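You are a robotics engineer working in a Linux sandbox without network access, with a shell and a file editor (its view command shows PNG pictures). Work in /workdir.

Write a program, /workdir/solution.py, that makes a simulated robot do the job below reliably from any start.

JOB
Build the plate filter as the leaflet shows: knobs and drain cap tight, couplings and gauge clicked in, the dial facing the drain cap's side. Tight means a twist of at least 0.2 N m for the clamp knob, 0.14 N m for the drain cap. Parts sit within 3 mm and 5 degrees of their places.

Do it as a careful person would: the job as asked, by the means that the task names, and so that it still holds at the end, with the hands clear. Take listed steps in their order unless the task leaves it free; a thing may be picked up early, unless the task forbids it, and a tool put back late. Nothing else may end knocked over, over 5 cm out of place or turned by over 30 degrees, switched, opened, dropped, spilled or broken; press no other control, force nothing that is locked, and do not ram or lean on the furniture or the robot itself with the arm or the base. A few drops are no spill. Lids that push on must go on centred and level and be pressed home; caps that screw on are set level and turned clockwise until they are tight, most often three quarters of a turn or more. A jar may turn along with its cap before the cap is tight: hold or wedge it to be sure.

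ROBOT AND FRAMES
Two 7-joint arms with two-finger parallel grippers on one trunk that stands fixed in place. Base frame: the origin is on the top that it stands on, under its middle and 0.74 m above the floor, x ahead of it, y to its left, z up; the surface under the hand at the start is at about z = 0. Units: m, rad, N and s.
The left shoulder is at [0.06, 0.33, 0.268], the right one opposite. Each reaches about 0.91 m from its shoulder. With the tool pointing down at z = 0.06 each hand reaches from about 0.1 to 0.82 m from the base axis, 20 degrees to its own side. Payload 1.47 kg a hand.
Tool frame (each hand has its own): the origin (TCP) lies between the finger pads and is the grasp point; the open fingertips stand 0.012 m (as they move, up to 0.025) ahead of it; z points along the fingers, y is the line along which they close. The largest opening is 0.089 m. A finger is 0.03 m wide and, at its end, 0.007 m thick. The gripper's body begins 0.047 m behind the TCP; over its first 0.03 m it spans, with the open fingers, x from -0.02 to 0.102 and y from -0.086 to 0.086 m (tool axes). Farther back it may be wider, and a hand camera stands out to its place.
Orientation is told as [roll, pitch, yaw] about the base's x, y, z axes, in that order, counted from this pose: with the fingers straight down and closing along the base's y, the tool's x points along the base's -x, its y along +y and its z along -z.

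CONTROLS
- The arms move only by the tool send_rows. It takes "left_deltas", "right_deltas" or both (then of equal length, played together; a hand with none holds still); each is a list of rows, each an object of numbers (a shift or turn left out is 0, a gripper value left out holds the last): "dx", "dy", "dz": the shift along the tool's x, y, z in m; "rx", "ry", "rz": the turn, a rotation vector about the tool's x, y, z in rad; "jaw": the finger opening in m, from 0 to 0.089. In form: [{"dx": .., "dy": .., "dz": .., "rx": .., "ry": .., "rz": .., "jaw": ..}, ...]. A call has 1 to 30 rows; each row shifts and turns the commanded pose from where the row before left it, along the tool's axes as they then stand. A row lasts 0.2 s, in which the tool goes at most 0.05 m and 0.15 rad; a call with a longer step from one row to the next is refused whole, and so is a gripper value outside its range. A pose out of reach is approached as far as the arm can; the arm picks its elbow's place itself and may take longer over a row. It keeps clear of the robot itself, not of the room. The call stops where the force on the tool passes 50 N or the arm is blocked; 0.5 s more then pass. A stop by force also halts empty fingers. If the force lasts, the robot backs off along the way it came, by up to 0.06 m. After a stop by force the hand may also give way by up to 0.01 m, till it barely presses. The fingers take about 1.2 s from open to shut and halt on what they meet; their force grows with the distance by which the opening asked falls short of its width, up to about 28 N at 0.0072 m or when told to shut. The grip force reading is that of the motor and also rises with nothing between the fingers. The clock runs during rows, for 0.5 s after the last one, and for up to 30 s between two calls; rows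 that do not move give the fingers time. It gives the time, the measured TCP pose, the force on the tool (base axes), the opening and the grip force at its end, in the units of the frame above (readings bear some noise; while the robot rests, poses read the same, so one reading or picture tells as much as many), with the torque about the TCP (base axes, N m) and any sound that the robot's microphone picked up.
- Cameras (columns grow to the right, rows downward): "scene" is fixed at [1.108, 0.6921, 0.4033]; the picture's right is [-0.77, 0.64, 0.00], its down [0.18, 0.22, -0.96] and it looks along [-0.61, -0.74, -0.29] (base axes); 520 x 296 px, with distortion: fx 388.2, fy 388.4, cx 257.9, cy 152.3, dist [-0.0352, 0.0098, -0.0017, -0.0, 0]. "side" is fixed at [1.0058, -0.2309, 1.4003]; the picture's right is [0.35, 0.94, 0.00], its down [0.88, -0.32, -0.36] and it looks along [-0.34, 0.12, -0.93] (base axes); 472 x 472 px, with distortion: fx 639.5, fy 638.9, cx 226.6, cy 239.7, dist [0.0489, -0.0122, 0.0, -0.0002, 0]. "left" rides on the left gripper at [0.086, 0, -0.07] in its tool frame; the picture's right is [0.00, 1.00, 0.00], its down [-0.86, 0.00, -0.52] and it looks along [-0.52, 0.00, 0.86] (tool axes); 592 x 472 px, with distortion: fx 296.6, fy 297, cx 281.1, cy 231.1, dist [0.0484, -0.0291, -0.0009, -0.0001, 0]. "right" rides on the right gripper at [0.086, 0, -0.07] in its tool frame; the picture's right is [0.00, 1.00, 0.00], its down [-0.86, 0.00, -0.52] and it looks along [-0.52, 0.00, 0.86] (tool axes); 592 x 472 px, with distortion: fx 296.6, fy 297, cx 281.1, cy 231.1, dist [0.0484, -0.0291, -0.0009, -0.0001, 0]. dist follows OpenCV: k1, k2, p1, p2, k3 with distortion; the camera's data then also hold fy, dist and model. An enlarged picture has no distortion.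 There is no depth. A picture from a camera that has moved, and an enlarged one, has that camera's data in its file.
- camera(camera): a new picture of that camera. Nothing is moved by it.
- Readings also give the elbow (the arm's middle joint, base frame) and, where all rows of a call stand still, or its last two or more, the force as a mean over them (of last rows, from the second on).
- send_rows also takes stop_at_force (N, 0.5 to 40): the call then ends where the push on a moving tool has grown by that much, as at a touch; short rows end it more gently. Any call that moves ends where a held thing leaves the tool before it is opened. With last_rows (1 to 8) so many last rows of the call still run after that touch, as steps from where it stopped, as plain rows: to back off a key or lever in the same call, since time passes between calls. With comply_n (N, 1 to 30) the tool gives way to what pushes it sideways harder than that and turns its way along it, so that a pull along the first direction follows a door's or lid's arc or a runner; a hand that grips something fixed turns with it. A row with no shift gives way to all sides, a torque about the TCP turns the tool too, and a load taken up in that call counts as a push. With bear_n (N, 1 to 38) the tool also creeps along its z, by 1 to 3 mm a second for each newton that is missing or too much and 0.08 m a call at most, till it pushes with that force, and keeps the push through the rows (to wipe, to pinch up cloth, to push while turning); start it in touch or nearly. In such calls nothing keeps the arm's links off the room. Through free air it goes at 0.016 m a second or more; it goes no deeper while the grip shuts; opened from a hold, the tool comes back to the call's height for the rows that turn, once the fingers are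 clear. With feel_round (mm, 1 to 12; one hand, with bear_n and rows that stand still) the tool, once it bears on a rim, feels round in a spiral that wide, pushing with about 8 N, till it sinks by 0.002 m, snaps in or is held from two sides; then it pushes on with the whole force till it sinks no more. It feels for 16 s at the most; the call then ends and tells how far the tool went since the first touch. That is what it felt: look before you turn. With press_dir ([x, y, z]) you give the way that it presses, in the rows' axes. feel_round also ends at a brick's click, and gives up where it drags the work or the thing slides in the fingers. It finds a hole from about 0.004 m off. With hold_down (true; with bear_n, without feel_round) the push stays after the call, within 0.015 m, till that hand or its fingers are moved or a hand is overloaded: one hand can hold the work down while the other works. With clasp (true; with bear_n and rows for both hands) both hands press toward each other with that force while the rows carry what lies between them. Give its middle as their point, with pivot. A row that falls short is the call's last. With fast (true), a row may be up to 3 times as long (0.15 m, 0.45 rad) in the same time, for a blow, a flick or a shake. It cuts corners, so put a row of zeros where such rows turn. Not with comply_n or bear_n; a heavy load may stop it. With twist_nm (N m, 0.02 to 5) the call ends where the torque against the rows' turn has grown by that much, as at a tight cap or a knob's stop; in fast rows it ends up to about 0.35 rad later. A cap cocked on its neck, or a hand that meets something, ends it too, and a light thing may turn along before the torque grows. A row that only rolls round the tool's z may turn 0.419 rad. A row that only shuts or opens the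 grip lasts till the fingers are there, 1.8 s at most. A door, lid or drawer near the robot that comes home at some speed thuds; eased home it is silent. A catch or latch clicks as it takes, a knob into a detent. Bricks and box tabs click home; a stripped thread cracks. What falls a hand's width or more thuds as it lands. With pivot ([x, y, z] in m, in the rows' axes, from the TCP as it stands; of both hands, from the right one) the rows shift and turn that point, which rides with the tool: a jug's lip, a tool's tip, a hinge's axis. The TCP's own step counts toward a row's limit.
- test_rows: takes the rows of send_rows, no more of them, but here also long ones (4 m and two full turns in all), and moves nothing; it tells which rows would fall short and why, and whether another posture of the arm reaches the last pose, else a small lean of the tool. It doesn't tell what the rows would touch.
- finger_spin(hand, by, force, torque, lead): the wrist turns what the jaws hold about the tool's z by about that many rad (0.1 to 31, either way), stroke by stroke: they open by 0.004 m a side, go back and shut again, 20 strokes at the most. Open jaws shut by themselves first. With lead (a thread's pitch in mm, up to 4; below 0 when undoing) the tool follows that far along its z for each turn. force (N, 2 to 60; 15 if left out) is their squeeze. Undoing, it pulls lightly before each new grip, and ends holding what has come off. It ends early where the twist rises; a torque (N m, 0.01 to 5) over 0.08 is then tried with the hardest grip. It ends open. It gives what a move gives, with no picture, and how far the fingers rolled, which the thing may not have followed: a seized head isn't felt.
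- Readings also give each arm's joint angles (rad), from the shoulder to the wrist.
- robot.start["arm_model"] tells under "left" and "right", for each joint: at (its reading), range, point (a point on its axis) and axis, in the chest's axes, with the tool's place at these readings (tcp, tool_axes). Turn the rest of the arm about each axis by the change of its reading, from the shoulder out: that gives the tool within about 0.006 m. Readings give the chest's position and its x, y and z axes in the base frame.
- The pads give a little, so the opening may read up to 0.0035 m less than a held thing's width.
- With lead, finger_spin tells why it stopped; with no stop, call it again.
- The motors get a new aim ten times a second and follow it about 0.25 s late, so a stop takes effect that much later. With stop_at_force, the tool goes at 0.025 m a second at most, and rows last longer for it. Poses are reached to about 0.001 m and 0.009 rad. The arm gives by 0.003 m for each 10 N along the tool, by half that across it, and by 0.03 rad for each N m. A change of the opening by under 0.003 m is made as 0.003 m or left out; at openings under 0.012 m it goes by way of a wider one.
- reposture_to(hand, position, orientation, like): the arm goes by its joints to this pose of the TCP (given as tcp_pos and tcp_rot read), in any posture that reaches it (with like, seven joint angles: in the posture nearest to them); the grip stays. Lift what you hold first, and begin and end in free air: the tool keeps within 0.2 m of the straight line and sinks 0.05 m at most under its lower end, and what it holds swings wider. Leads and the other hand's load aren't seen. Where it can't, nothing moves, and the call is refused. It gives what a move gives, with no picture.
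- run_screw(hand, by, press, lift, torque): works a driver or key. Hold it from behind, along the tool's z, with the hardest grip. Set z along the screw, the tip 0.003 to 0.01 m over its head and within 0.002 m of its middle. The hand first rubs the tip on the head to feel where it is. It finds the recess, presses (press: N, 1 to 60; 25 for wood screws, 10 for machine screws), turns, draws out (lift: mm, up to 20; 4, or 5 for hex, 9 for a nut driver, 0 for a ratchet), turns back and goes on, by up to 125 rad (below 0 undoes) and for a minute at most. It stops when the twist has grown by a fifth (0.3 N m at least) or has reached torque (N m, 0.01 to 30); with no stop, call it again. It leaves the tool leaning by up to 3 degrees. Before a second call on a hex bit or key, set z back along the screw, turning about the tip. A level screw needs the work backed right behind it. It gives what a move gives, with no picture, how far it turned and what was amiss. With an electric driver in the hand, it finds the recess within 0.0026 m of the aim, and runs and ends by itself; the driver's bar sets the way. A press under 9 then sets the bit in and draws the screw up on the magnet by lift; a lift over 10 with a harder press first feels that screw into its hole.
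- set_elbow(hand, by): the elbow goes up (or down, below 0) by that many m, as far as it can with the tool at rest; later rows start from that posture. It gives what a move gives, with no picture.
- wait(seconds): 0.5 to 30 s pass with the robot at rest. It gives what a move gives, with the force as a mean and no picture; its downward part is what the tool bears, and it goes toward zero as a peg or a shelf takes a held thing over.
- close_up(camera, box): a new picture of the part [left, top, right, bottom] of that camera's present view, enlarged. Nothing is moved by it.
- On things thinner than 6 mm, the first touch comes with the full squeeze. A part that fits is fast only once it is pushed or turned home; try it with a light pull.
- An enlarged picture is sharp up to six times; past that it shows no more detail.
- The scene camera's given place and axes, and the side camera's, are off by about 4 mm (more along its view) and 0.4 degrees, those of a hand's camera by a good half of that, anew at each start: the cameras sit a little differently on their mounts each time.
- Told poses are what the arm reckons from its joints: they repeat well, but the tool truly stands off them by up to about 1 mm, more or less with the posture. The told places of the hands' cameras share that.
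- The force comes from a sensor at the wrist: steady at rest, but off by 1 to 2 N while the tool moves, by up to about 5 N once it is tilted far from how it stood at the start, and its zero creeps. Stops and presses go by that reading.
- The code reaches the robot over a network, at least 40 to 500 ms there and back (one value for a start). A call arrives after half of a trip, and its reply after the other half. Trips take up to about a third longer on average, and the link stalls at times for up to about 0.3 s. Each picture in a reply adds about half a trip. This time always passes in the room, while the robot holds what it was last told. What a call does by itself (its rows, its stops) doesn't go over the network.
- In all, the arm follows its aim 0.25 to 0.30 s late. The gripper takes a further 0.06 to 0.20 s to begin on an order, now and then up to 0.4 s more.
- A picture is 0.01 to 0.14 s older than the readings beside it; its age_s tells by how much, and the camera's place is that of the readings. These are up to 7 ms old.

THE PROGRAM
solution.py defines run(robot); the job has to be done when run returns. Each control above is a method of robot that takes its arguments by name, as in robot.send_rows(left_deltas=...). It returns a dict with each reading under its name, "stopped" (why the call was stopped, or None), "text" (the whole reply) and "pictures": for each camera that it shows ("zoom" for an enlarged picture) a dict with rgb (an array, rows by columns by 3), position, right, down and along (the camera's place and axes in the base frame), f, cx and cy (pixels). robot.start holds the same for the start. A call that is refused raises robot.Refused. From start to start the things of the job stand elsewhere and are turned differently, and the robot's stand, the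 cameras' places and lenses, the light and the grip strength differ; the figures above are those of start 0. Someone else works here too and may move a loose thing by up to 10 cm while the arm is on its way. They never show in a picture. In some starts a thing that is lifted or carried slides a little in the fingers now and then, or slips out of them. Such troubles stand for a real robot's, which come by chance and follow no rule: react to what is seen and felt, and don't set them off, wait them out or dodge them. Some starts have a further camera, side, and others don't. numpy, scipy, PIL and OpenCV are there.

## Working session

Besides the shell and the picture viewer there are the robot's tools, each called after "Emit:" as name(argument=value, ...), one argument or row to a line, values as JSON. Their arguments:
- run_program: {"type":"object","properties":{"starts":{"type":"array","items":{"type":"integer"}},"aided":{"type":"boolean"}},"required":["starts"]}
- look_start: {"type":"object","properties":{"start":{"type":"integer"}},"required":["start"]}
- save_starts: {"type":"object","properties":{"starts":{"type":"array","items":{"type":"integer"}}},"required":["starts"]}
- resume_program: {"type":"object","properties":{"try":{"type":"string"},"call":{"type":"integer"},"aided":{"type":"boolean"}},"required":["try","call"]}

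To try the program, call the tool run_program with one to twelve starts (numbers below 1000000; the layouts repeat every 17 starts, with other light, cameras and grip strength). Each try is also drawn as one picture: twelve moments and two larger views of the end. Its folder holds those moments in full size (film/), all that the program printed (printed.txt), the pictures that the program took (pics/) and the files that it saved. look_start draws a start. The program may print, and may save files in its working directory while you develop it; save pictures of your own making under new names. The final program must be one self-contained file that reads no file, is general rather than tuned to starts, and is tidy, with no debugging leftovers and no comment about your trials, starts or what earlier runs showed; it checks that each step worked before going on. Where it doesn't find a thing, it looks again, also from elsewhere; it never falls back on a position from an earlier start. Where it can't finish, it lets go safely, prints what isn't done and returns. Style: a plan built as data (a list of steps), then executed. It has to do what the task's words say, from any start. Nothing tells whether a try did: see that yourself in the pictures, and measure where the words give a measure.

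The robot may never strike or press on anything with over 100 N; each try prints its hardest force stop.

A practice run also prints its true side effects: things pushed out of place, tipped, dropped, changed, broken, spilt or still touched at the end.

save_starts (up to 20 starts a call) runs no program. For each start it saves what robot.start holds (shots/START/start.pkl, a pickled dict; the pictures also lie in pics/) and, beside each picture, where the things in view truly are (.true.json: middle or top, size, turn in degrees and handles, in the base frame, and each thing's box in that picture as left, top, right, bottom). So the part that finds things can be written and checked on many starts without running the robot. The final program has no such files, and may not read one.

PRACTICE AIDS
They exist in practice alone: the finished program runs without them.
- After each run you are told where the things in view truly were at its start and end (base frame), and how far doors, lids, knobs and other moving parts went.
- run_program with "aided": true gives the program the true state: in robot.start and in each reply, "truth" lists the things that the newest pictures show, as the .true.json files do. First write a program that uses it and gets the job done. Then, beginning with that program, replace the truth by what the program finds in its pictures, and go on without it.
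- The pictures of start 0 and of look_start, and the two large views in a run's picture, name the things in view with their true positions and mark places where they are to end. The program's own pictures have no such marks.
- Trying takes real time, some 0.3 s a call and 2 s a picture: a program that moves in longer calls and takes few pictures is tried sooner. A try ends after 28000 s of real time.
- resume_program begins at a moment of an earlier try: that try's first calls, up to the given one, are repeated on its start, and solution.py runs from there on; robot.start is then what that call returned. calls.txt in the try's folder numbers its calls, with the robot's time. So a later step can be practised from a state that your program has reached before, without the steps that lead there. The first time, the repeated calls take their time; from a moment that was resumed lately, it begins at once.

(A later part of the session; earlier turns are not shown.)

```bash
cd /workdir; cat src/e_arm.py src/f_clutter.py
```

```text
# ---------------------------------------------------------------- an arm with its hand and camera

DOWN = np.diag([-1.0, 1.0, -1.0])
OPEN = 0.089
CAMERA = np.array([0.086, 0.0, -0.07])
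SIGHT = unit(np.array([-0.34, 0.0, 0.94]))      # a line of sight that passes between and above the fingers
WRIST, WRIST_OFFSET = np.array([0.0, 0.0, -0.247]), 0.076
ROLL_LIMIT = 2.75
ROW_NAMES = ("dx", "dy", "dz", "rx", "ry", "rz")


class Trouble(Exception):
    """Something did not go as planned."""


class Hopeless(Trouble):
    """Trying again would not help."""


class Astray(Trouble):
    """Something near the hand is not where it was thought to be."""


class Slipped(Astray):
    """A part has left the fingers."""


def tool_axes(yaw, lean=(0, 0, 0)):
    """The tool pointing down with its camera toward a heading, then leant by a rotation vector."""
    return turn(lean) @ turn(Z * (yaw + np.pi)) @ DOWN


def yaw_and_lean(R):
    upright = swing(R[:, 2], -Z)
    x = upright @ R[:, 0]
    return np.arctan2(x[1], x[0]), -rotvec_of(upright)


def looking_at(point, R, distance):
    """The tool's pose that has a point in the clear part of its camera's view."""
    return frame(R, point - R @ (CAMERA + SIGHT * distance))


def apart(a, b):
    """The distance and the angle between two poses."""
    step = inverse(a) @ b
    return np.linalg.norm(step[:3, 3]), np.linalg.norm(rotvec_of(step[:3, :3]))


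def row_between(a, b):
    step = inverse(a) @ b
    return dict(zip(ROW_NAMES, map(float, (*step[:3, 3], *rotvec_of(step[:3, :3])))))


class Arm:
    def __init__(self, robot, side):
        self.robot, self.side = robot, side
        self.sign = 1 if side == "left" else -1
        model = robot.start["arm_model"][side]
        self.shoulder = np.array(robot.start["chest position"]) + model["point"][0]
        self.swing_sign, self.roll_sign = np.sign([model["axis"][0][2], np.dot(model["axis"][6], model["tool_axes"][2])])
        self.mount_error, self.gains, self.lens = np.eye(4), 1.0, robot.start["pictures"][side]
        self.parking = frame(tool_axes(-self.sign * 0.6), (0.33, self.sign * 0.47, 0.37))
        self.load = None        # the Part in the fingers, with its pose in the tool's frame
        self.jaw, self.shunned = OPEN, []
        self.read(robot.start)
        self.aim = self.pose

    def read(self, reply):
        def reading(name):
            return np.array(reply[f"{self.side}_{name}"], float)
        self.pose = frame(Rotation.from_euler("xyz", reading("tcp_rot")).as_matrix() @ DOWN, reading("tcp_pos"))
        self.force, self.twist, self.opening = reading("ft_force"), reading("ft_torque")[2], float(reading("width"))
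        self.joints, self.elbow, self.reply = reading("joint angles"), reading("elbow"), reply
        self.roll = self.roll_sign * self.joints[6]
        x, y, _ = self.forearm(self.pose)[1] @ self.pose[:3, :3]
        self.roll_bias = self.roll + np.arctan2(y, x)

    def call(self, control, **arguments):
        try:
            self.read(getattr(self.robot, control)(**arguments))
        except self.robot.Refused as refusal:
            raise Trouble(f"the {self.side} arm can't do that: {refusal}") from refusal
        self.aim = self.pose

    def send(self, rows, **options):
        """Play rows. Gives False if the call ended early."""
        self.call("send_rows", **{f"{self.side}_deltas": rows}, **options)
        self.jaw = rows[-1].get("jaw", self.jaw)
        if self.load and ("left the tool" in (self.reply["stopped"] or "") or self.opening < self.jaw + MM):
            raise Slipped(f"the {self.load.kind.name} slipped out of the fingers")
        return not self.reply["stopped"]

    def forearm(self, pose):
        """Roughly where the forearm ends at a pose of the tool, and the way it points."""
        wrist, along = apply(pose, WRIST), pose[:3, 2]
        way = wrist - self.shoulder
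        for _ in range(2):
            end = wrist - WRIST_OFFSET * unit(way - along * (way @ along))
            span = end - self.shoulder
            bend = np.sqrt(max(0.33 ** 2 - span @ span / 4, 0.002))
            way = unit(0.55 * span - bend * unit(np.cross(span, np.cross(Z + 0.2 * self.sign * Y, span))))
        return end, way

    def roll_at(self, pose, way=None):
        """The angle of the last joint at a pose; close to the present one, its reading is the guide."""
        x, y, _ = (self.forearm(pose)[1] if way is None else way) @ pose[:3, :3]
        close = np.linalg.norm(pose[:3, 3] - self.pose[:3, 3]) < 0.17 and pose[:3, 2] @ self.pose[:3, 2] > 0.85
        return wrapped(close * self.roll_bias - np.arctan2(y, x))

    def strain(self, pose):
        """How awkward a pose is for this arm: about 1 near a limit, infinite beyond it."""
        lean = np.arccos(np.clip(-pose[2, 2], -1, 1))
        if lean > 1.36:
            return np.inf
        end, way = self.forearm(pose)
        stretch, roll, straight = np.linalg.norm(end - self.shoulder), abs(self.roll_at(pose, way)), way @ pose[:3, 2]
        if not 0.2 < stretch < 0.638 or roll > 2.9 or straight > 0.97:
            return np.inf
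        excess = np.maximum([(stretch - 0.56) / 0.07, (roll - 2.1) / 0.6, (straight - 0.8) / 0.13], 0)
        failures = sum(np.all(np.less(apart(pose, other), (0.03, 0.2))) for other in self.shunned)
        return float(excess @ excess + 0.3 * lean ** 2 + 0.2 * stretch + failures)

    def between(self, a, b, shift, angle):
        """Poses from a to b in steps of at most this size; the hand turns the way round that its wrist allows."""
        (yaw_a, lean_a), (yaw_b, lean_b) = yaw_and_lean(a[:3, :3]), yaw_and_lean(b[:3, :3])
        spin, way = yaw_b - yaw_a, b[:3, 3] - a[:3, 3]
        near = np.linalg.norm(way[:2]) < 0.1 and apart(a, b)[1] < 0.3
        wanted = 0.0 if near else self.roll_at(a) - self.roll_at(b)
        spin += 2 * np.pi * np.round((wanted - spin) / (2 * np.pi))
        turned = np.hypot(spin, 1.4 * np.linalg.norm(lean_b - lean_a))
        count = int(np.ceil(max(np.linalg.norm(way) / shift, turned / angle, 1e-3)))
        return [frame(tool_axes(yaw_a + t * spin, lean_a + t * (lean_b - lean_a)), a[:3, 3] + t * way)
                for t in np.arange(1, count + 1) / count]

    def path(self, stops, shift, angle, pause=0):
        """The poses of a way through these stops, resting at each corner for so many rows."""
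        poses = [self.aim]
        for stop in stops:
            if max(apart(poses[-1], stop)) > 1e-5:
                poses += [poses[-1]] * pause * (len(poses) > 1) + self.between(poses[-1], stop, shift, angle)
        return poses

    def can_follow(self, stops):
        """Whether the robot says that it reaches all along these stops."""
        paths = (self.path(stops, 1.0, angle) for angle in (0.4, 0.6, 0.9, 1.4, 2.5))
        poses = next(path for path in paths if len(path) <= 31)
        rows = [row_between(a, b) for a, b in itertools.pairwise(poses)]
        try:
            return not rows or "fall short" not in self.robot.test_rows(**{f"{self.side}_deltas": rows})["text"]
        except self.robot.Refused:
            return False

    def move(self, *stops, jaw=None, shift=0.045, angle=0.135, pause=0, roaming=False, **options):
        """Go through these poses, if roaming in short legs that mind the elbow. Gives False if a force ended the move early."""
        poses = self.path(stops, shift, angle, pause)
        while len(poses) > 1:
            leg = poses[:31]
            if roaming:
                leg = list(itertools.takewhile(lambda pose: angle_between(pose[:3, 2], poses[0][:3, 2]) < 0.5, leg))
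            rows = [row_between(a, b) | ({} if jaw is None else {"jaw": float(jaw)}) for a, b in itertools.pairwise(leg)]
            if not self.send(rows, **options):
                return False
            if roaming:
                self.raise_elbow()
            distance, angle_off = apart(leg[-1], self.pose)
            if distance < 1.5 * MM and angle_off < 0.02:
                self.aim = leg[-1]
            poses = poses[len(rows):]
        return True

    def is_at(self, pose):
        return np.all(np.less(apart(self.pose, pose), (5 * MM, 0.05)))

    def parked(self):
        return apart(self.pose, self.parking)[0] < 0.03

    def settle(self, pose):
        """Trim away what the arm misses a pose by."""
        for _ in range(3):
            distance, angle = apart(pose, self.pose)
            if distance < 0.45 * MM and angle < 0.006:
                break
            self.aim = self.pose
            self.move(pose)

    def reposture(self, pose):
        """Go by the joints, into the posture with the elbow on top: rows let it drift to one side."""
        angles = Rotation.from_matrix(pose[:3, :3] @ DOWN).as_euler("xyz")
        swing_angle = self.swing_sign * np.arctan2(*(apply(pose, WRIST) - self.shoulder)[1::-1])
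        like = [float(q) for q in (swing_angle, 0, 0, 1.9, 0, 1.3, self.roll_sign * self.roll_at(pose))]
        try:
            self.call("reposture_to", hand=self.side, position=pose[:3, 3].tolist(), orientation=angles.tolist(), like=like)
        except Trouble:
            self.shunned.append(pose)
            raise

    def raise_elbow(self):
        """Bring the elbow back on top if it has sunk to one side, where the arm could meet the room."""
        aside = unit(np.cross(Z, apply(self.pose, WRIST) - self.shoulder))
        if abs((self.elbow - self.shoulder) @ aside) > 0.11:
            self.call("set_elbow", hand=self.side, by=0.3)

    def shift(self, by):
        """Shift the pose that the arm is told to hold, wherever a load has pushed it."""
        self.send([row_between(self.pose, shifted(self.pose, by))])

    def set_jaw(self, opening):
        aim = self.aim
        self.send([{"jaw": float(np.clip(opening, 0, OPEN))}])
        self.aim = aim

    def carried(self, tool):
        """The load, if any, as a shape with its pose when the tool is at this pose."""
        return [(self.load.kind.shape, tool @ self.load.pose)] if self.load else []

    def height_over(self, pose):
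        return self.pose[2, 3] - pose[2, 3]

    def picture(self, box):
        zoom = self.robot.close_up(camera=self.side, box=[int(v) for v in box])["pictures"]["zoom"]
        return View(zoom, self.mount_error, self.pose, self.opening, self.gains)

    def look(self, point, radius):
        """An enlarged picture of a ball round a point."""
        lens, size = self.lens, np.array(self.lens["rgb"].shape[1::-1])
        x, y, z = apply(inverse(self.pose), point) - CAMERA
        depth = max(0.856 * z - 0.517 * x, 0.02)
        middle = lens["f"] * np.array([y, -0.856 * x - 0.517 * z]) / depth + (lens["cx"], lens["cy"])
        half = np.clip(lens["f"] * radius / depth, size[1] / 12, size[1] / 2) * size / size[1]
        middle = np.clip(middle, half, size - half)
        return self.picture([*(middle - half), *(middle + half)])

    def panorama(self):
        """Two enlarged pictures that together show all that lies above the fingers."""
        height, width = self.lens["rgb"].shape[:2]
        return [self.picture([left, 0, left + 0.575 * width, 0.575 * height]) for left in (0, 0.425 * width)]


# ---------------------------------------------------------------- keeping the hand clear

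BODY = [(np.add(lo, hi) / 2 * MM, np.subtract(hi, lo) / 2 * MM) for lo, hi in (
    ((-30, -53, -90), (30, 53, -45)), ((-43, -53, -165), (43, 53, -88)), ((-65, -21, -124), (-30, 21, -79)),
    ((68, -18, -108), (111, 18, -60)), ((52, -18, -125), (75, 18, -92)), ((30, -18, -165), (100, 18, -105)))]
CORNERS = np.array(list(itertools.product((-1, 1), repeat=3)))
TIP_EDGES = np.array(list(itertools.product(np.linspace(-1, 1, 9), (-1, 1), (0.5, 1))))


class Clutter:
    """Everything that a hand might meet, as shapes with their poses."""

    def __init__(self, things):
        self.things = [(shape, inverse(pose), apply(pose, shape.middle)) for shape, pose in things]
        self.cloud = np.vstack([apply(pose, shape.skin) for shape, pose in things])

    def distance(self, points, within=0.03):
        """How far each point is from the nearest thing, up to a limit."""
        d = np.full(len(points), within)
        for shape, to_shape, middle in self.things:
            close = np.linalg.norm(points - middle, axis=1) < shape.reach + within
            if close.any():
                d[close] = np.minimum(d[close], shape.distance(apply(to_shape, points[close])))
        return d

    def gaps(self, arm, tool, opening, load=None):
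        """The least gap that the hand and wrist leave at a pose, and the gap to the things' edges alone."""
        boxes = finger_boxes(opening) + BODY
        if load is not None:
            skin = apply(load.pose, load.kind.shape.skin)
            boxes.append(((skin.max(0) + skin.min(0)) / 2, (skin.max(0) - skin.min(0)) / 2))
        cloud = apply(inverse(tool), self.cloud)
        cloud = cloud[np.all(np.abs(cloud - (0.02, 0, -0.04)) < (0.115, 0.115, 0.15), axis=1)]
        to_edges = 0.03
        for middle, half in boxes if len(cloud) else ():
            out = np.abs(cloud - middle) - half
            to_edges = min(to_edges, (np.linalg.norm(np.maximum(out, 0), axis=1) + np.minimum(out.max(axis=1), 0)).min())
        probes = np.vstack([m + h * CORNERS for m, h in boxes] + [m + h * TIP_EDGES for m, h in boxes[:2]])
        end, way = arm.forearm(tool)
        balls = np.array([apply(tool, (0, 0, -0.19)), apply(tool, WRIST), end, end - 0.09 * way, end - 0.18 * way])
        to_wrist = (self.distance(balls, 0.12) - (0.055, 0.065, 0.08, 0.075, 0.07)).min()
        return min(to_edges, to_wrist, self.distance(apply(tool, probes)).min()), to_edges

    def in_sight(self, point, eye):
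        ray = point + unit(eye - point) * np.arange(0.02, np.linalg.norm(eye - point), 0.005)[:, None]
        return self.distance(ray).min() > 0.004


# ---------------------------------------------------------------- ways to hold a part

@dataclass(eq=False)
class Grip:
    tool: np.ndarray      # the tool's pose in the part's frame
    width: float
    cost: float


def grip(width, height, depth=0.0, lean=0.0, slide=0.0, camera=0.0, cost=0.0):
    """A grip (mm, degrees) with the fingertips reaching by depth past a height on the axis, the hand leant toward x."""
    R = tool_axes(np.radians(camera), Y * np.radians(lean))
    tips = Z * height + R[:, 2] * depth + R[:, 0] * slide
    return Grip(frame(R, tips * MM - R[:, 2] * fingertip(width * MM)), width * MM, cost)


def side_grips(width, height, leans, depths, slides, camera=180, cost=0.0):
    """Grips on a lying part; the earlier entries of each list are the better ones."""
    return [grip(width, height, depth, lean, slide, camera, cost + 0.15 * i + 0.35 * j + 0.15 * k)
            for i, lean in enumerate(leans) for j, depth in enumerate(depths) for k, slide in enumerate(slides)]


GRIPS = {       # with which a part can be put in its place
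    "plate": [grip(56, h, camera=90, cost=c) for h, c in ((1.0, 0), (2.2, 0.6), (4, 2))],
    "head": [grip(56, h, camera=90, cost=c) for h, c in ((2, 0), (4, 0.4), (7, 1.2), (9.5, 2.5))],
    "pad": [grip(46, h, cost=c) for h, c in ((1.4, 0), (2.6, 1.5), (3.8, 3))],
    "knob": [grip(27.5, 16), grip(27.5, 21, cost=1)],
    "cap": [grip(25.7, h, lean=lean, camera=camera, cost=0.1 * (h - 4) + 0.01 * lean)
            for lean, camera, h in ((0, 0, 4), (0, 0, 8), (15, 0, 6), (15, 180, 6), (25, 0, 8.5), (25, 180, 8.5))],
    "coupling": side_grips(20, 22, (60, 68, 52, 75), (2.5, 1.2), (0, -3, -6))
    + side_grips(20, 22, (45, 38), (2.5, 1.2), (6, 9), camera=0, cost=0.8),
    "gauge": side_grips(40, 54, (50, 60, 42, 70), (3, 1), (8, 4), camera=0)
    + side_grips(40, 54, (62, 69, 75), (3, 1), (-7, -3)),
}
SPARE_GRIPS = {     # with which it can only be laid down elsewhere, or another way up
    "knob": [g for camera in (0, 180) for g in side_grips(28.5, 24.5, (45, 60, 90, 120, 135), (8, 5), (0,), camera, 1)]
    + [grip(28.5, 28, lean=180, cost=1)],
    "cap": [g for camera in (0, 180) for g in side_grips(25.7, 9, (45, 60, 90, 135), (3,), (0,), camera, 1)],
    "coupling": [g for camera in (0, 180) for g in side_grips(20, 21, (90, 105, 120), (5, 2.5), (0, 6, -6), camera)],
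    "gauge": [g for camera in (0, 180) for g in side_grips(40, 54, (90, 105, 120), (5, 1.5), (0, 7, -7), camera)],
}
SPINS = {"plate": spread(2), "head": spread(2), "pad": spread(24), "knob": spread(6), "cap": spread(24),
         "coupling": spread(18), "gauge": spread(2)}
ROUND = ("pad", "cap", "coupling")
LEAST_GAP, WIDE, NARROW = 0.6 * MM, 15 * MM, 7 * MM


@dataclass(eq=False)
class Hold:
    """A grip of an arm on a part at some pose, the part spun about its axis as its symmetry allows."""
    arm: Arm
    grip: Grip
    spin: float
    tool: np.ndarray
    opening: float
    cost: float


def best_hold(clutter, arm, grip, pose, spins, slacks, bias=None):
    """The easiest clear way for an arm to have this grip on a part at a pose, or None."""
    tools = [spun(pose, spin) @ grip.tool for spin in spins]
    costs = [arm.strain(tool) + (bias(spin) if bias else 0) for spin, tool in zip(spins, tools)]
    best = None
    for k in np.argsort(costs):
        if costs[k] >= (best.cost - 0.05 if best else np.inf):
            break
        for tight, slack in enumerate(slacks):
            cost = costs[k] + 0.5 * tight
            for height, ample in ((0, 5 * MM), (0.015, 14 * MM), (0.04, 14 * MM)):
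                gap, room = clutter.gaps(arm, raised(tools[k], height), grip.width + slack)
                cost += max(1 - room / ample, 0) ** 2
                if gap < LEAST_GAP or best and cost >= best.cost:
                    break
            else:
                best = Hold(arm, grip, spins[k], tools[k], grip.width + slack, cost)
    return best


def tilt_of(pose):
    return angle_between(pose[:3, 2], Z)


def squared_up(kind, pose):
    """A round part's pose, spun so that its x points as far up as it can."""
    if kind.family not in ROUND:
        return pose
    up = Z @ pose[:3, :3] + 0.02 * X @ pose[:3, :3]
    return spun(pose, np.arctan2(up[1], up[0]))


def spins_of(kind, pose):
    return spread(12) if kind.family == "knob" and tilt_of(pose) > 0.8 else SPINS[kind.family]
```

```bash
cd /workdir; cat src/g_bench.py src/h_routes.py
```

```text
# ---------------------------------------------------------------- the bench: what is where, and getting about

CLEARANCE = 12 * MM
STANDING = np.array([1.5 * MM, 1.5 * MM, 0.4 * MM, 0.001, 0.001, 0.02])
SURE = 0.5


def overhead(yaw, lean=0.35):
    """The tool's axes with its camera toward a heading; the default lean makes the camera look straight down."""
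    return tool_axes(yaw, lean * np.cross(-Z, heading(yaw)))


def eye_of(tool):
    return apply(tool, CAMERA)


class Bench:
    def __init__(self, robot):
        self.arms = [Arm(robot, "left"), Arm(robot, "right")]
        self.base = self.mat = self.leaflet = None
        self.loose, self.built, self.mistakes, self.lost = [], [], [], []

    def things(self, without=None):
        parts = [(p.kind.shape, p.pose) for p in self.loose + self.built if p is not without]
        return [(BASE, self.base), *parts]

    def clutter(self, without=None):
        boards = [self.leaflet] if self.leaflet is not None else [self.mat @ at(-140, y) for y in (-200, 200)]
        room = [(ROOM, self.mat), (MAT_SHAPE, self.mat)] + [(LEAFLET, board @ LEAFLET_LEAN) for board in boards]
        return Clutter(room + self.things(without))

    def set_base(self, pose):
        """Take note of where the base stands now; what is built on it goes along."""
        level = frame(axes_from(Z, pose[:3, 1]), (*pose[:2, 3], self.mat[2, 3]))
        for part in self.built:
            part.pose = level @ inverse(self.base) @ part.pose
        self.base = level

    def built_at(self, kind, seat):
        """The part that has been put in a seat, if any."""
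        place, within = apply(self.base, seat[:3, 3]), (0.01 if kind.family in ("plate", "pad") else 0.02)
        return next((p for p in self.built if p.kind is kind and np.linalg.norm(p.pose[:3, 3] - place) < within), None)

    # ---- moving

    def park(self, arm):
        if not arm.parked():
            self.travel(arm, arm.parking, OPEN)
        if abs(arm.joints[2]) > 0.3:
            arm.reposture(arm.parking)

    def go(self, arm, goal, jaw=None):
        """Up, across and down to a pose, with the other arm out of the way."""
        for each in self.arms:
            if each is not arm or abs(arm.joints[2]) > 1.0 and not arm.load and apart(arm.pose, goal)[0] > 0.14:
                self.park(each)
        self.travel(arm, goal, jaw)

    def travel(self, arm, goal, jaw):
        clutter, opening = self.clutter(), max(arm.opening, jaw or 0)
        for height in np.arange(0.06, 0.42, 0.02):
            a, b = (raised(pose, max(height - pose[2, 3], 0)) for pose in (arm.aim, goal))
            if all(clutter.gaps(arm, pose, opening, arm.load)[0] > CLEARANCE for pose in [a, *arm.between(a, b, 0.015, 0.15)]):
                break
        if jaw is not None and jaw > arm.opening and apart(a, arm.aim)[0] > 0.01:
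            arm.move(a)
        if apart(arm.aim, goal)[0] > 0.06 or apart(arm.aim, goal)[1] > 0.4:
            if not arm.can_follow([a, b, goal]):
                arm.move(raised(a, max(0.3 - a[2, 3], 0)))
                a = b = raised(b, max(0.25 - b[2, 3], 0))
                arm.reposture(b)
        if arm.move(a, b, goal, jaw=jaw, pause=1, roaming=True) and not arm.is_at(goal):
            arm.move(goal)
        if not arm.is_at(goal):
            arm.shunned.append(goal)
            raise Trouble(f"the {arm.side} hand did not get to where it was sent")

    # ---- looking

    def viewpoints(self, arm, point, distance, near, without=None):
        """Clear poses from which an arm's camera sees a point, those most like another pose first."""
        clutter, hiding, yaw = self.clutter(), self.clutter(without), yaw_and_lean(near[:3, :3])[0]
        poses = [looking_at(point, overhead(yaw + spin, lean), distance + farther)
                 for spin in spread(12) for lean in (0.35, 0, -0.3) for farther in (0, 0.06)]
        costs = [arm.strain(pose) + 0.3 * abs(arm.roll_at(pose) - arm.roll_at(near)) + 0.4 * apart(pose, near)[1]
                 + 5 * (np.linalg.norm(eye_of(pose) - point) - distance) for pose in poses]
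        for k in np.argsort(costs):
            if np.isfinite(costs[k]) and clutter.gaps(arm, poses[k], OPEN, arm.load)[0] > CLEARANCE + 3 * MM:
                if hiding.in_sight(point, eye_of(poses[k])):
                    yield poses[k]

    def look_from(self, arm, pose, point, radius, without=None, jaw=OPEN):
        self.go(arm, pose, jaw)
        view = arm.look(point, radius)
        view.in_the_way = self.things(without)
        return view

    def look_twice(self, arm, point, radius, near, without=None, distance=0.17, jaw=OPEN):
        """Pictures of a place from two sides; the hand ends up turned much like a given pose."""
        poses = self.viewpoints(arm, point, distance, near, without)
        last = next(poses, None)
        if last is None:
            raise Trouble("no view of the place")
        aside = itertools.islice((p for p in poses if angle_between(eye_of(p) - point, eye_of(last) - point) > 0.45), 4)
        first = sorted(aside, key=lambda pose: abs(arm.roll_at(pose) - arm.roll))[:1]
        return [self.look_from(arm, pose, point, radius, without, jaw) for pose in (*first, last)]

    def nearest_arm(self, point):
        return min(self.arms, key=lambda arm: flat_distance(arm.shoulder, point))

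    # ---- finding the base and the parts

    def locate_base(self):
        arm, other = self.arms
        for each in self.arms:
            each.move(raised(each.aim, max(0.33 - each.aim[2, 3], 0)), jaw=OPEN)
        other.move(other.parking)
        height, width = arm.lens["rgb"].shape[:2]
        for x, y, yaw in ((0.53, 0.03, 0), (0.5, 0.03, -0.8), (0.45, -0.12, -0.4), (0.55, 0.2, 0), (0.4, 0.1, 0.5)):
            arm.move(looking_at(np.array([x, y, 0]), overhead(yaw), 0.41))
            views = [arm.picture([0.15 * width, 0, 0.85 * width, 0.7 * height]), *arm.panorama()]
            base, score = find_base(views)
            if score > SURE:
                self.base = self.mat = frame(axes_from(Z, base[:3, 1]), (*base[:2, 3], MAT_THICKNESS * MM))
                return
        raise Trouble("the base is not to be seen")

    def recover_base(self, arm):
        """Find the base afresh, from farther off. Gives how it has moved."""
        before, middle = self.base, apply(self.base, (0.03, 0, 0.04))
        views = self.look_twice(arm, middle, 0.17, arm.pose, distance=0.28, jaw=None)
        for view in views:
            view.in_the_way = arm.carried(view.tool)
        fits = []
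        for guess in (pose for pose in (before, find_base(views)[0]) if pose is not None):
            for view in views:
                view.in_the_way = arm.carried(view.tool) + [(p.kind.shape, guess @ inverse(before) @ p.pose) for p in self.built]
            fits.append(fit(BASE, guess, views, STANDING * (4, 4, 1, 1, 1, 3)))
        base, score = max(fits, key=lambda f: f[1])
        if score < SURE - 0.1:
            raise Trouble("the base is not to be seen")
        self.set_base(base)
        return self.base @ inverse(before)

    def calibrate(self, arm):
        """Learn how a hand's camera sits on its mount, from pictures of the base taken all round."""
        middle = apply(self.base, (0.02, 0, 0.04))
        ahead = np.arctan2(*(middle - arm.shoulder)[1::-1])
        views = []
        for spin, leans in sorted(((-2.3, (0.6, 0.35)), (-1.2, (0, 0.35)), (0, (0.65, 0.35)), (1.2, (0, 0.35)), (2.3, (0.2, 0.35))),
                                  key=lambda look: -look[0] * np.sign(arm.roll or 1)):
            poses = [looking_at(middle, overhead(ahead + spin, lean), 0.28) for lean in leans]
            views += [self.look_from(arm, pose, middle, 0.115, jaw=OPEN) for pose in poses if arm.strain(pose) < 1.5][:1]
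        for view in views:
            view.in_the_way = []
        base, _ = fit(BASE, self.base, views, STANDING * (3, 3, 1, 1, 1, 2), COARSE[:2])
        base, score = fit(BASE, base, views, STANDING, COARSE, calibrate=True)
        if len(views) < 3 or score < SURE:
            raise Trouble(f"the {arm.side} camera gives no clear picture of the base")
        arm.mount_error, arm.gains = inverse(views[0].told) @ views[0].camera, mat_gains(views, self.mat)
        self.set_base(base)
        self.mat = self.base

    def scan(self, arm, height=0.36, offset=0.0):
        """Pictures of an arm's side of the bench, taken from straight above."""
        places = [apply(self.mat, (0.03 + offset, y + offset, 0)) for y in np.linspace(-0.37, 0.41, 7)]
        views = []
        for place in sorted((p for p in places if self.nearest_arm(p) is arm), key=lambda p: arm.sign * p[1]):
            poses = [looking_at(place, overhead(yaw), height) for yaw in (-np.pi / 2, np.pi / 2)]
            pose = min(poses, key=lambda p: arm.strain(p) + 0.3 * abs(arm.roll_at(p) - arm.roll))
            self.go(arm, raised(pose, max(0.05 - self.clutter().gaps(arm, pose, OPEN)[0] - 0.02, 0) * 3), OPEN)
            views += arm.panorama()
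        return views

    def survey(self):
        self.locate_base()
        views = []
        for arm in self.arms:
            self.calibrate(arm)
            views += self.scan(arm)
        self.leaflet = find_leaflet(views, self.mat)
        self.take_stock(views)
        if self.missing():
            self.take_stock([view for arm in self.arms[::-1] for view in self.scan(arm, 0.3, 0.04)])

    def missing(self):
        return [kind for kind in KINDS.values() if sum(p.kind is kind for p in self.loose + self.built) < kind.count]

    def take_stock(self, views):
        """Look in these pictures for the parts whose places aren't known."""
        for view in views:
            view.in_the_way = [(BASE, self.base)] + [(p.kind.shape, p.pose) for p in self.built]
        for part in find_parts(views, self.missing(), self.base, self.leaflet, self.loose + self.built):
            doubted = any(p.kind is part.kind and flat_distance(p.middle, part.middle) < 0.01 and part.score < p.score + 0.1
                          for p in self.mistakes)
            if part.kind in self.missing() and not doubted:
                self.loose.append(part)

    def search_round(self, place):
        """Look for what is missing about the place where it was last known to be."""
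        arm, place = self.nearest_arm(place), np.array([*place[:2], self.mat[2, 3]])
        views, eyes = [], []
        for pose in self.viewpoints(arm, place + Z * 0.05, 0.27, arm.pose):
            if all(np.linalg.norm(eye_of(pose) - eye) > 0.13 for eye in eyes):
                self.go(arm, pose, OPEN)
                views += arm.panorama()
                eyes.append(eye_of(pose))
            if len(eyes) == 3:
                break
        self.take_stock(views)

    def stock_of(self, kind):
        """The loose parts of a kind, after a search for any that are lost."""
        while self.lost:
            self.search_round(self.lost.pop())
        for height, offset in ((0.33, 0.0), (0.27, -0.04)):
            if not any(p.kind is kind for p in self.loose):
                self.take_stock([view for arm in self.arms for view in self.scan(arm, height, offset)])
        parts = [p for p in self.loose if p.kind is kind]
        if not parts:
            raise Hopeless(f"no {kind.name} is to be seen")
        return parts

    def examine(self, arm, part, near, jaw):
        """Measure a loose part from close by. Gives False, and forgets it, if it isn't there."""
        kind = part.kind
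        views = self.look_twice(arm, part.middle, kind.shape.reach + 0.02, near, part, jaw=jaw)
        level = apply(part.pose, kind.shape.skin)[:, 2].min()
        guesses = (part.pose, recognise(kind, part.middle, views, level, 0.014).pose)
        seen = max((measure(kind, guess, views) for guess in guesses), key=lambda p: p.score)
        if seen.score < SURE:
            self.loose.remove(part)
            self.mistakes.append(part)
            self.lost.append(part.middle)
            return False
        part.pose, part.score = levelled(seen.pose), seen.score
        return True


# ---------------------------------------------------------------- choosing how a part gets to its place

LET_GO_ABOVE = {"pad": 2.6 * MM, "coupling": 6 * MM, "gauge": 4 * MM}      # the fingers needn't fit lower than this


@dataclass(eq=False)
class Route:
    """One hand takes a part up and puts it down: in its seat, or else on the mat."""
    part: Part
    pick: Hold
    put: Hold
    seat: np.ndarray
    final: bool
    cost: float


def pick_hold(clutter, arm, grip, kind, pose):
    return best_hold(clutter, arm, grip, pose, spins_of(kind, pose), (WIDE, NARROW))


def picks(clutter, arms, kind, pose, grips):
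    holds = (pick_hold(clutter, arm, g, kind, pose) for arm in arms for g in grips)
    return sorted(filter(None, holds), key=lambda hold: hold.cost + hold.grip.cost)


def seat_hold(clutter, arm, grip, kind, seat, picked_at):
    """The hold that puts a part in its seat: a knob with room left to turn it, the gauge facing the right way."""
    def bias(spin):
        if kind.family == "knob":
            return 0.5 * abs(arm.roll_at(spun(seat, spin) @ grip.tool) + 2.0)
        return 2 * (kind.family == "gauge") * angle_between(heading(spin), heading(picked_at))
    spins = spread(24) if kind.family in ("knob", "gauge") else SPINS[kind.family]
    return best_hold(clutter, arm, grip, raised(seat, LET_GO_ABOVE.get(kind.family, 0)), picked_at + spins, (NARROW,), bias)


def direct_route(bench, part, seat, arms):
    kind, clutter, best = part.kind, bench.clutter(part), None
    for pick in picks(clutter, arms, kind, squared_up(kind, part.pose), GRIPS[kind.family]):
        cost = pick.cost + pick.grip.cost
        if best and cost > best.cost - 0.3:
            break
        put = seat_hold(clutter, pick.arm, pick.grip, kind, seat, pick.spin)
        if put and (not best or cost + put.cost < best.cost):
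            best = Route(part, pick, put, seat, True, cost + put.cost)
    return best


def free_spots(bench, clutter, kind):
    """Places on the mat with room for a part, well apart; first those that both arms reach with ease."""
    grid = itertools.product(range(MAT[0] + 35, MAT[1] - 34, 12), range(MAT[2] + 35, MAT[3] - 34, 12), [0])
    grid = apply(bench.mat, np.array(list(grid)) * MM)
    grid = grid[clutter.distance(grid + Z * 4 * MM) > 3 * MM]
    standing = clutter.cloud[clutter.cloud[:, 2] > bench.mat[2, 3] + 2 * MM]
    room = KDTree(standing[:, :2]).query(grid[:, :2])[0] - kind.shape.reach
    stretch = np.max([np.linalg.norm(grid - arm.shoulder, axis=1) for arm in bench.arms], axis=0)
    spots = []
    for k in np.argsort(stretch - 4 * np.minimum(room, 0.03)):
        if room[k] > 5 * MM and all(flat_distance(grid[k], spot) > 0.045 for spot in spots):
            spots.append(grid[k])
    return spots


def lying_at(kind, R, spot):
    pose = resting(kind, R, spot, spot[2] + 0.5 * MM)
    return squared_up(kind, shifted(pose, (spot - apply(pose, kind.shape.middle)) * (1, 1, 0)))


def best_few(holds, count):
    """The first few holds of each arm, with the hand leant in as many ways as there are."""
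    chosen = {}
    for hold in holds:
        chosen.setdefault(hold.arm, {}).setdefault(tuple(hold.grip.tool[:3, 0].round(2)), hold)
    return [hold for ways in chosen.values() for hold in list(ways.values())[:count]]


def detour(bench, part, seat, arms):
    """A route to a spot on the mat from which the part can go on to its seat, or else lies nearer to upright."""
    kind, clutter = part.kind, bench.clutter(part)
    firsts = best_few(picks(clutter, arms, kind, squared_up(kind, part.pose), GRIPS[kind.family] + SPARE_GRIPS.get(kind.family, [])), 4)
    lasts = (seat_hold(clutter, arm, g, kind, seat, np.pi * (kind.family == "gauge")) for arm in bench.arms for g in GRIPS[kind.family])
    lasts = best_few(sorted(filter(None, lasts), key=lambda hold: hold.cost + hold.grip.cost), 2)
    routes = []
    for spot in free_spots(bench, clutter, kind)[:14] if firsts else ():
        for R in rests(kind):
            pose = lying_at(kind, R, spot)
            if tilt_of(pose) > tilt_of(part.pose) + 0.6 and kind.family not in ("coupling", "gauge"):
                continue
            onward = ((last, pick_hold(clutter, last.arm, last.grip, kind, pose)) for last in lasts)
            righted = 20 if tilt_of(pose) < tilt_of(part.pose) - 0.9 else np.inf
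            rest = min((last.cost + last.grip.cost + pick.cost for last, pick in onward if pick), default=righted)
            for pick in firsts if rest < min((route.cost for route in routes), default=np.inf) else ():
                put = best_hold(clutter, pick.arm, pick.grip, pose, spins_of(kind, pose), (NARROW,))
                if put:
                    routes.append(Route(part, pick, put, pose, False, rest + pick.cost + pick.grip.cost + put.cost))
        if any(route.cost < 3 for route in routes):
            break
    return min(routes, key=lambda route: route.cost, default=None)


DETOUR_COST = 2.0


def best_route(bench, parts, seat, arms):
    """The easiest way for one of these parts toward a seat."""
    routes = [route for part in parts if (route := direct_route(bench, part, seat, arms))]
    if min((route.cost for route in routes), default=np.inf) > DETOUR_COST + 2:
        routes += [route for part in parts if (route := detour(bench, part, seat, arms))]
    if not routes:
        raise Trouble(f"there is no clear way to take the {parts[0].kind.name} to its place")
    return min(routes, key=lambda route: route.cost + DETOUR_COST * (not route.final))
```

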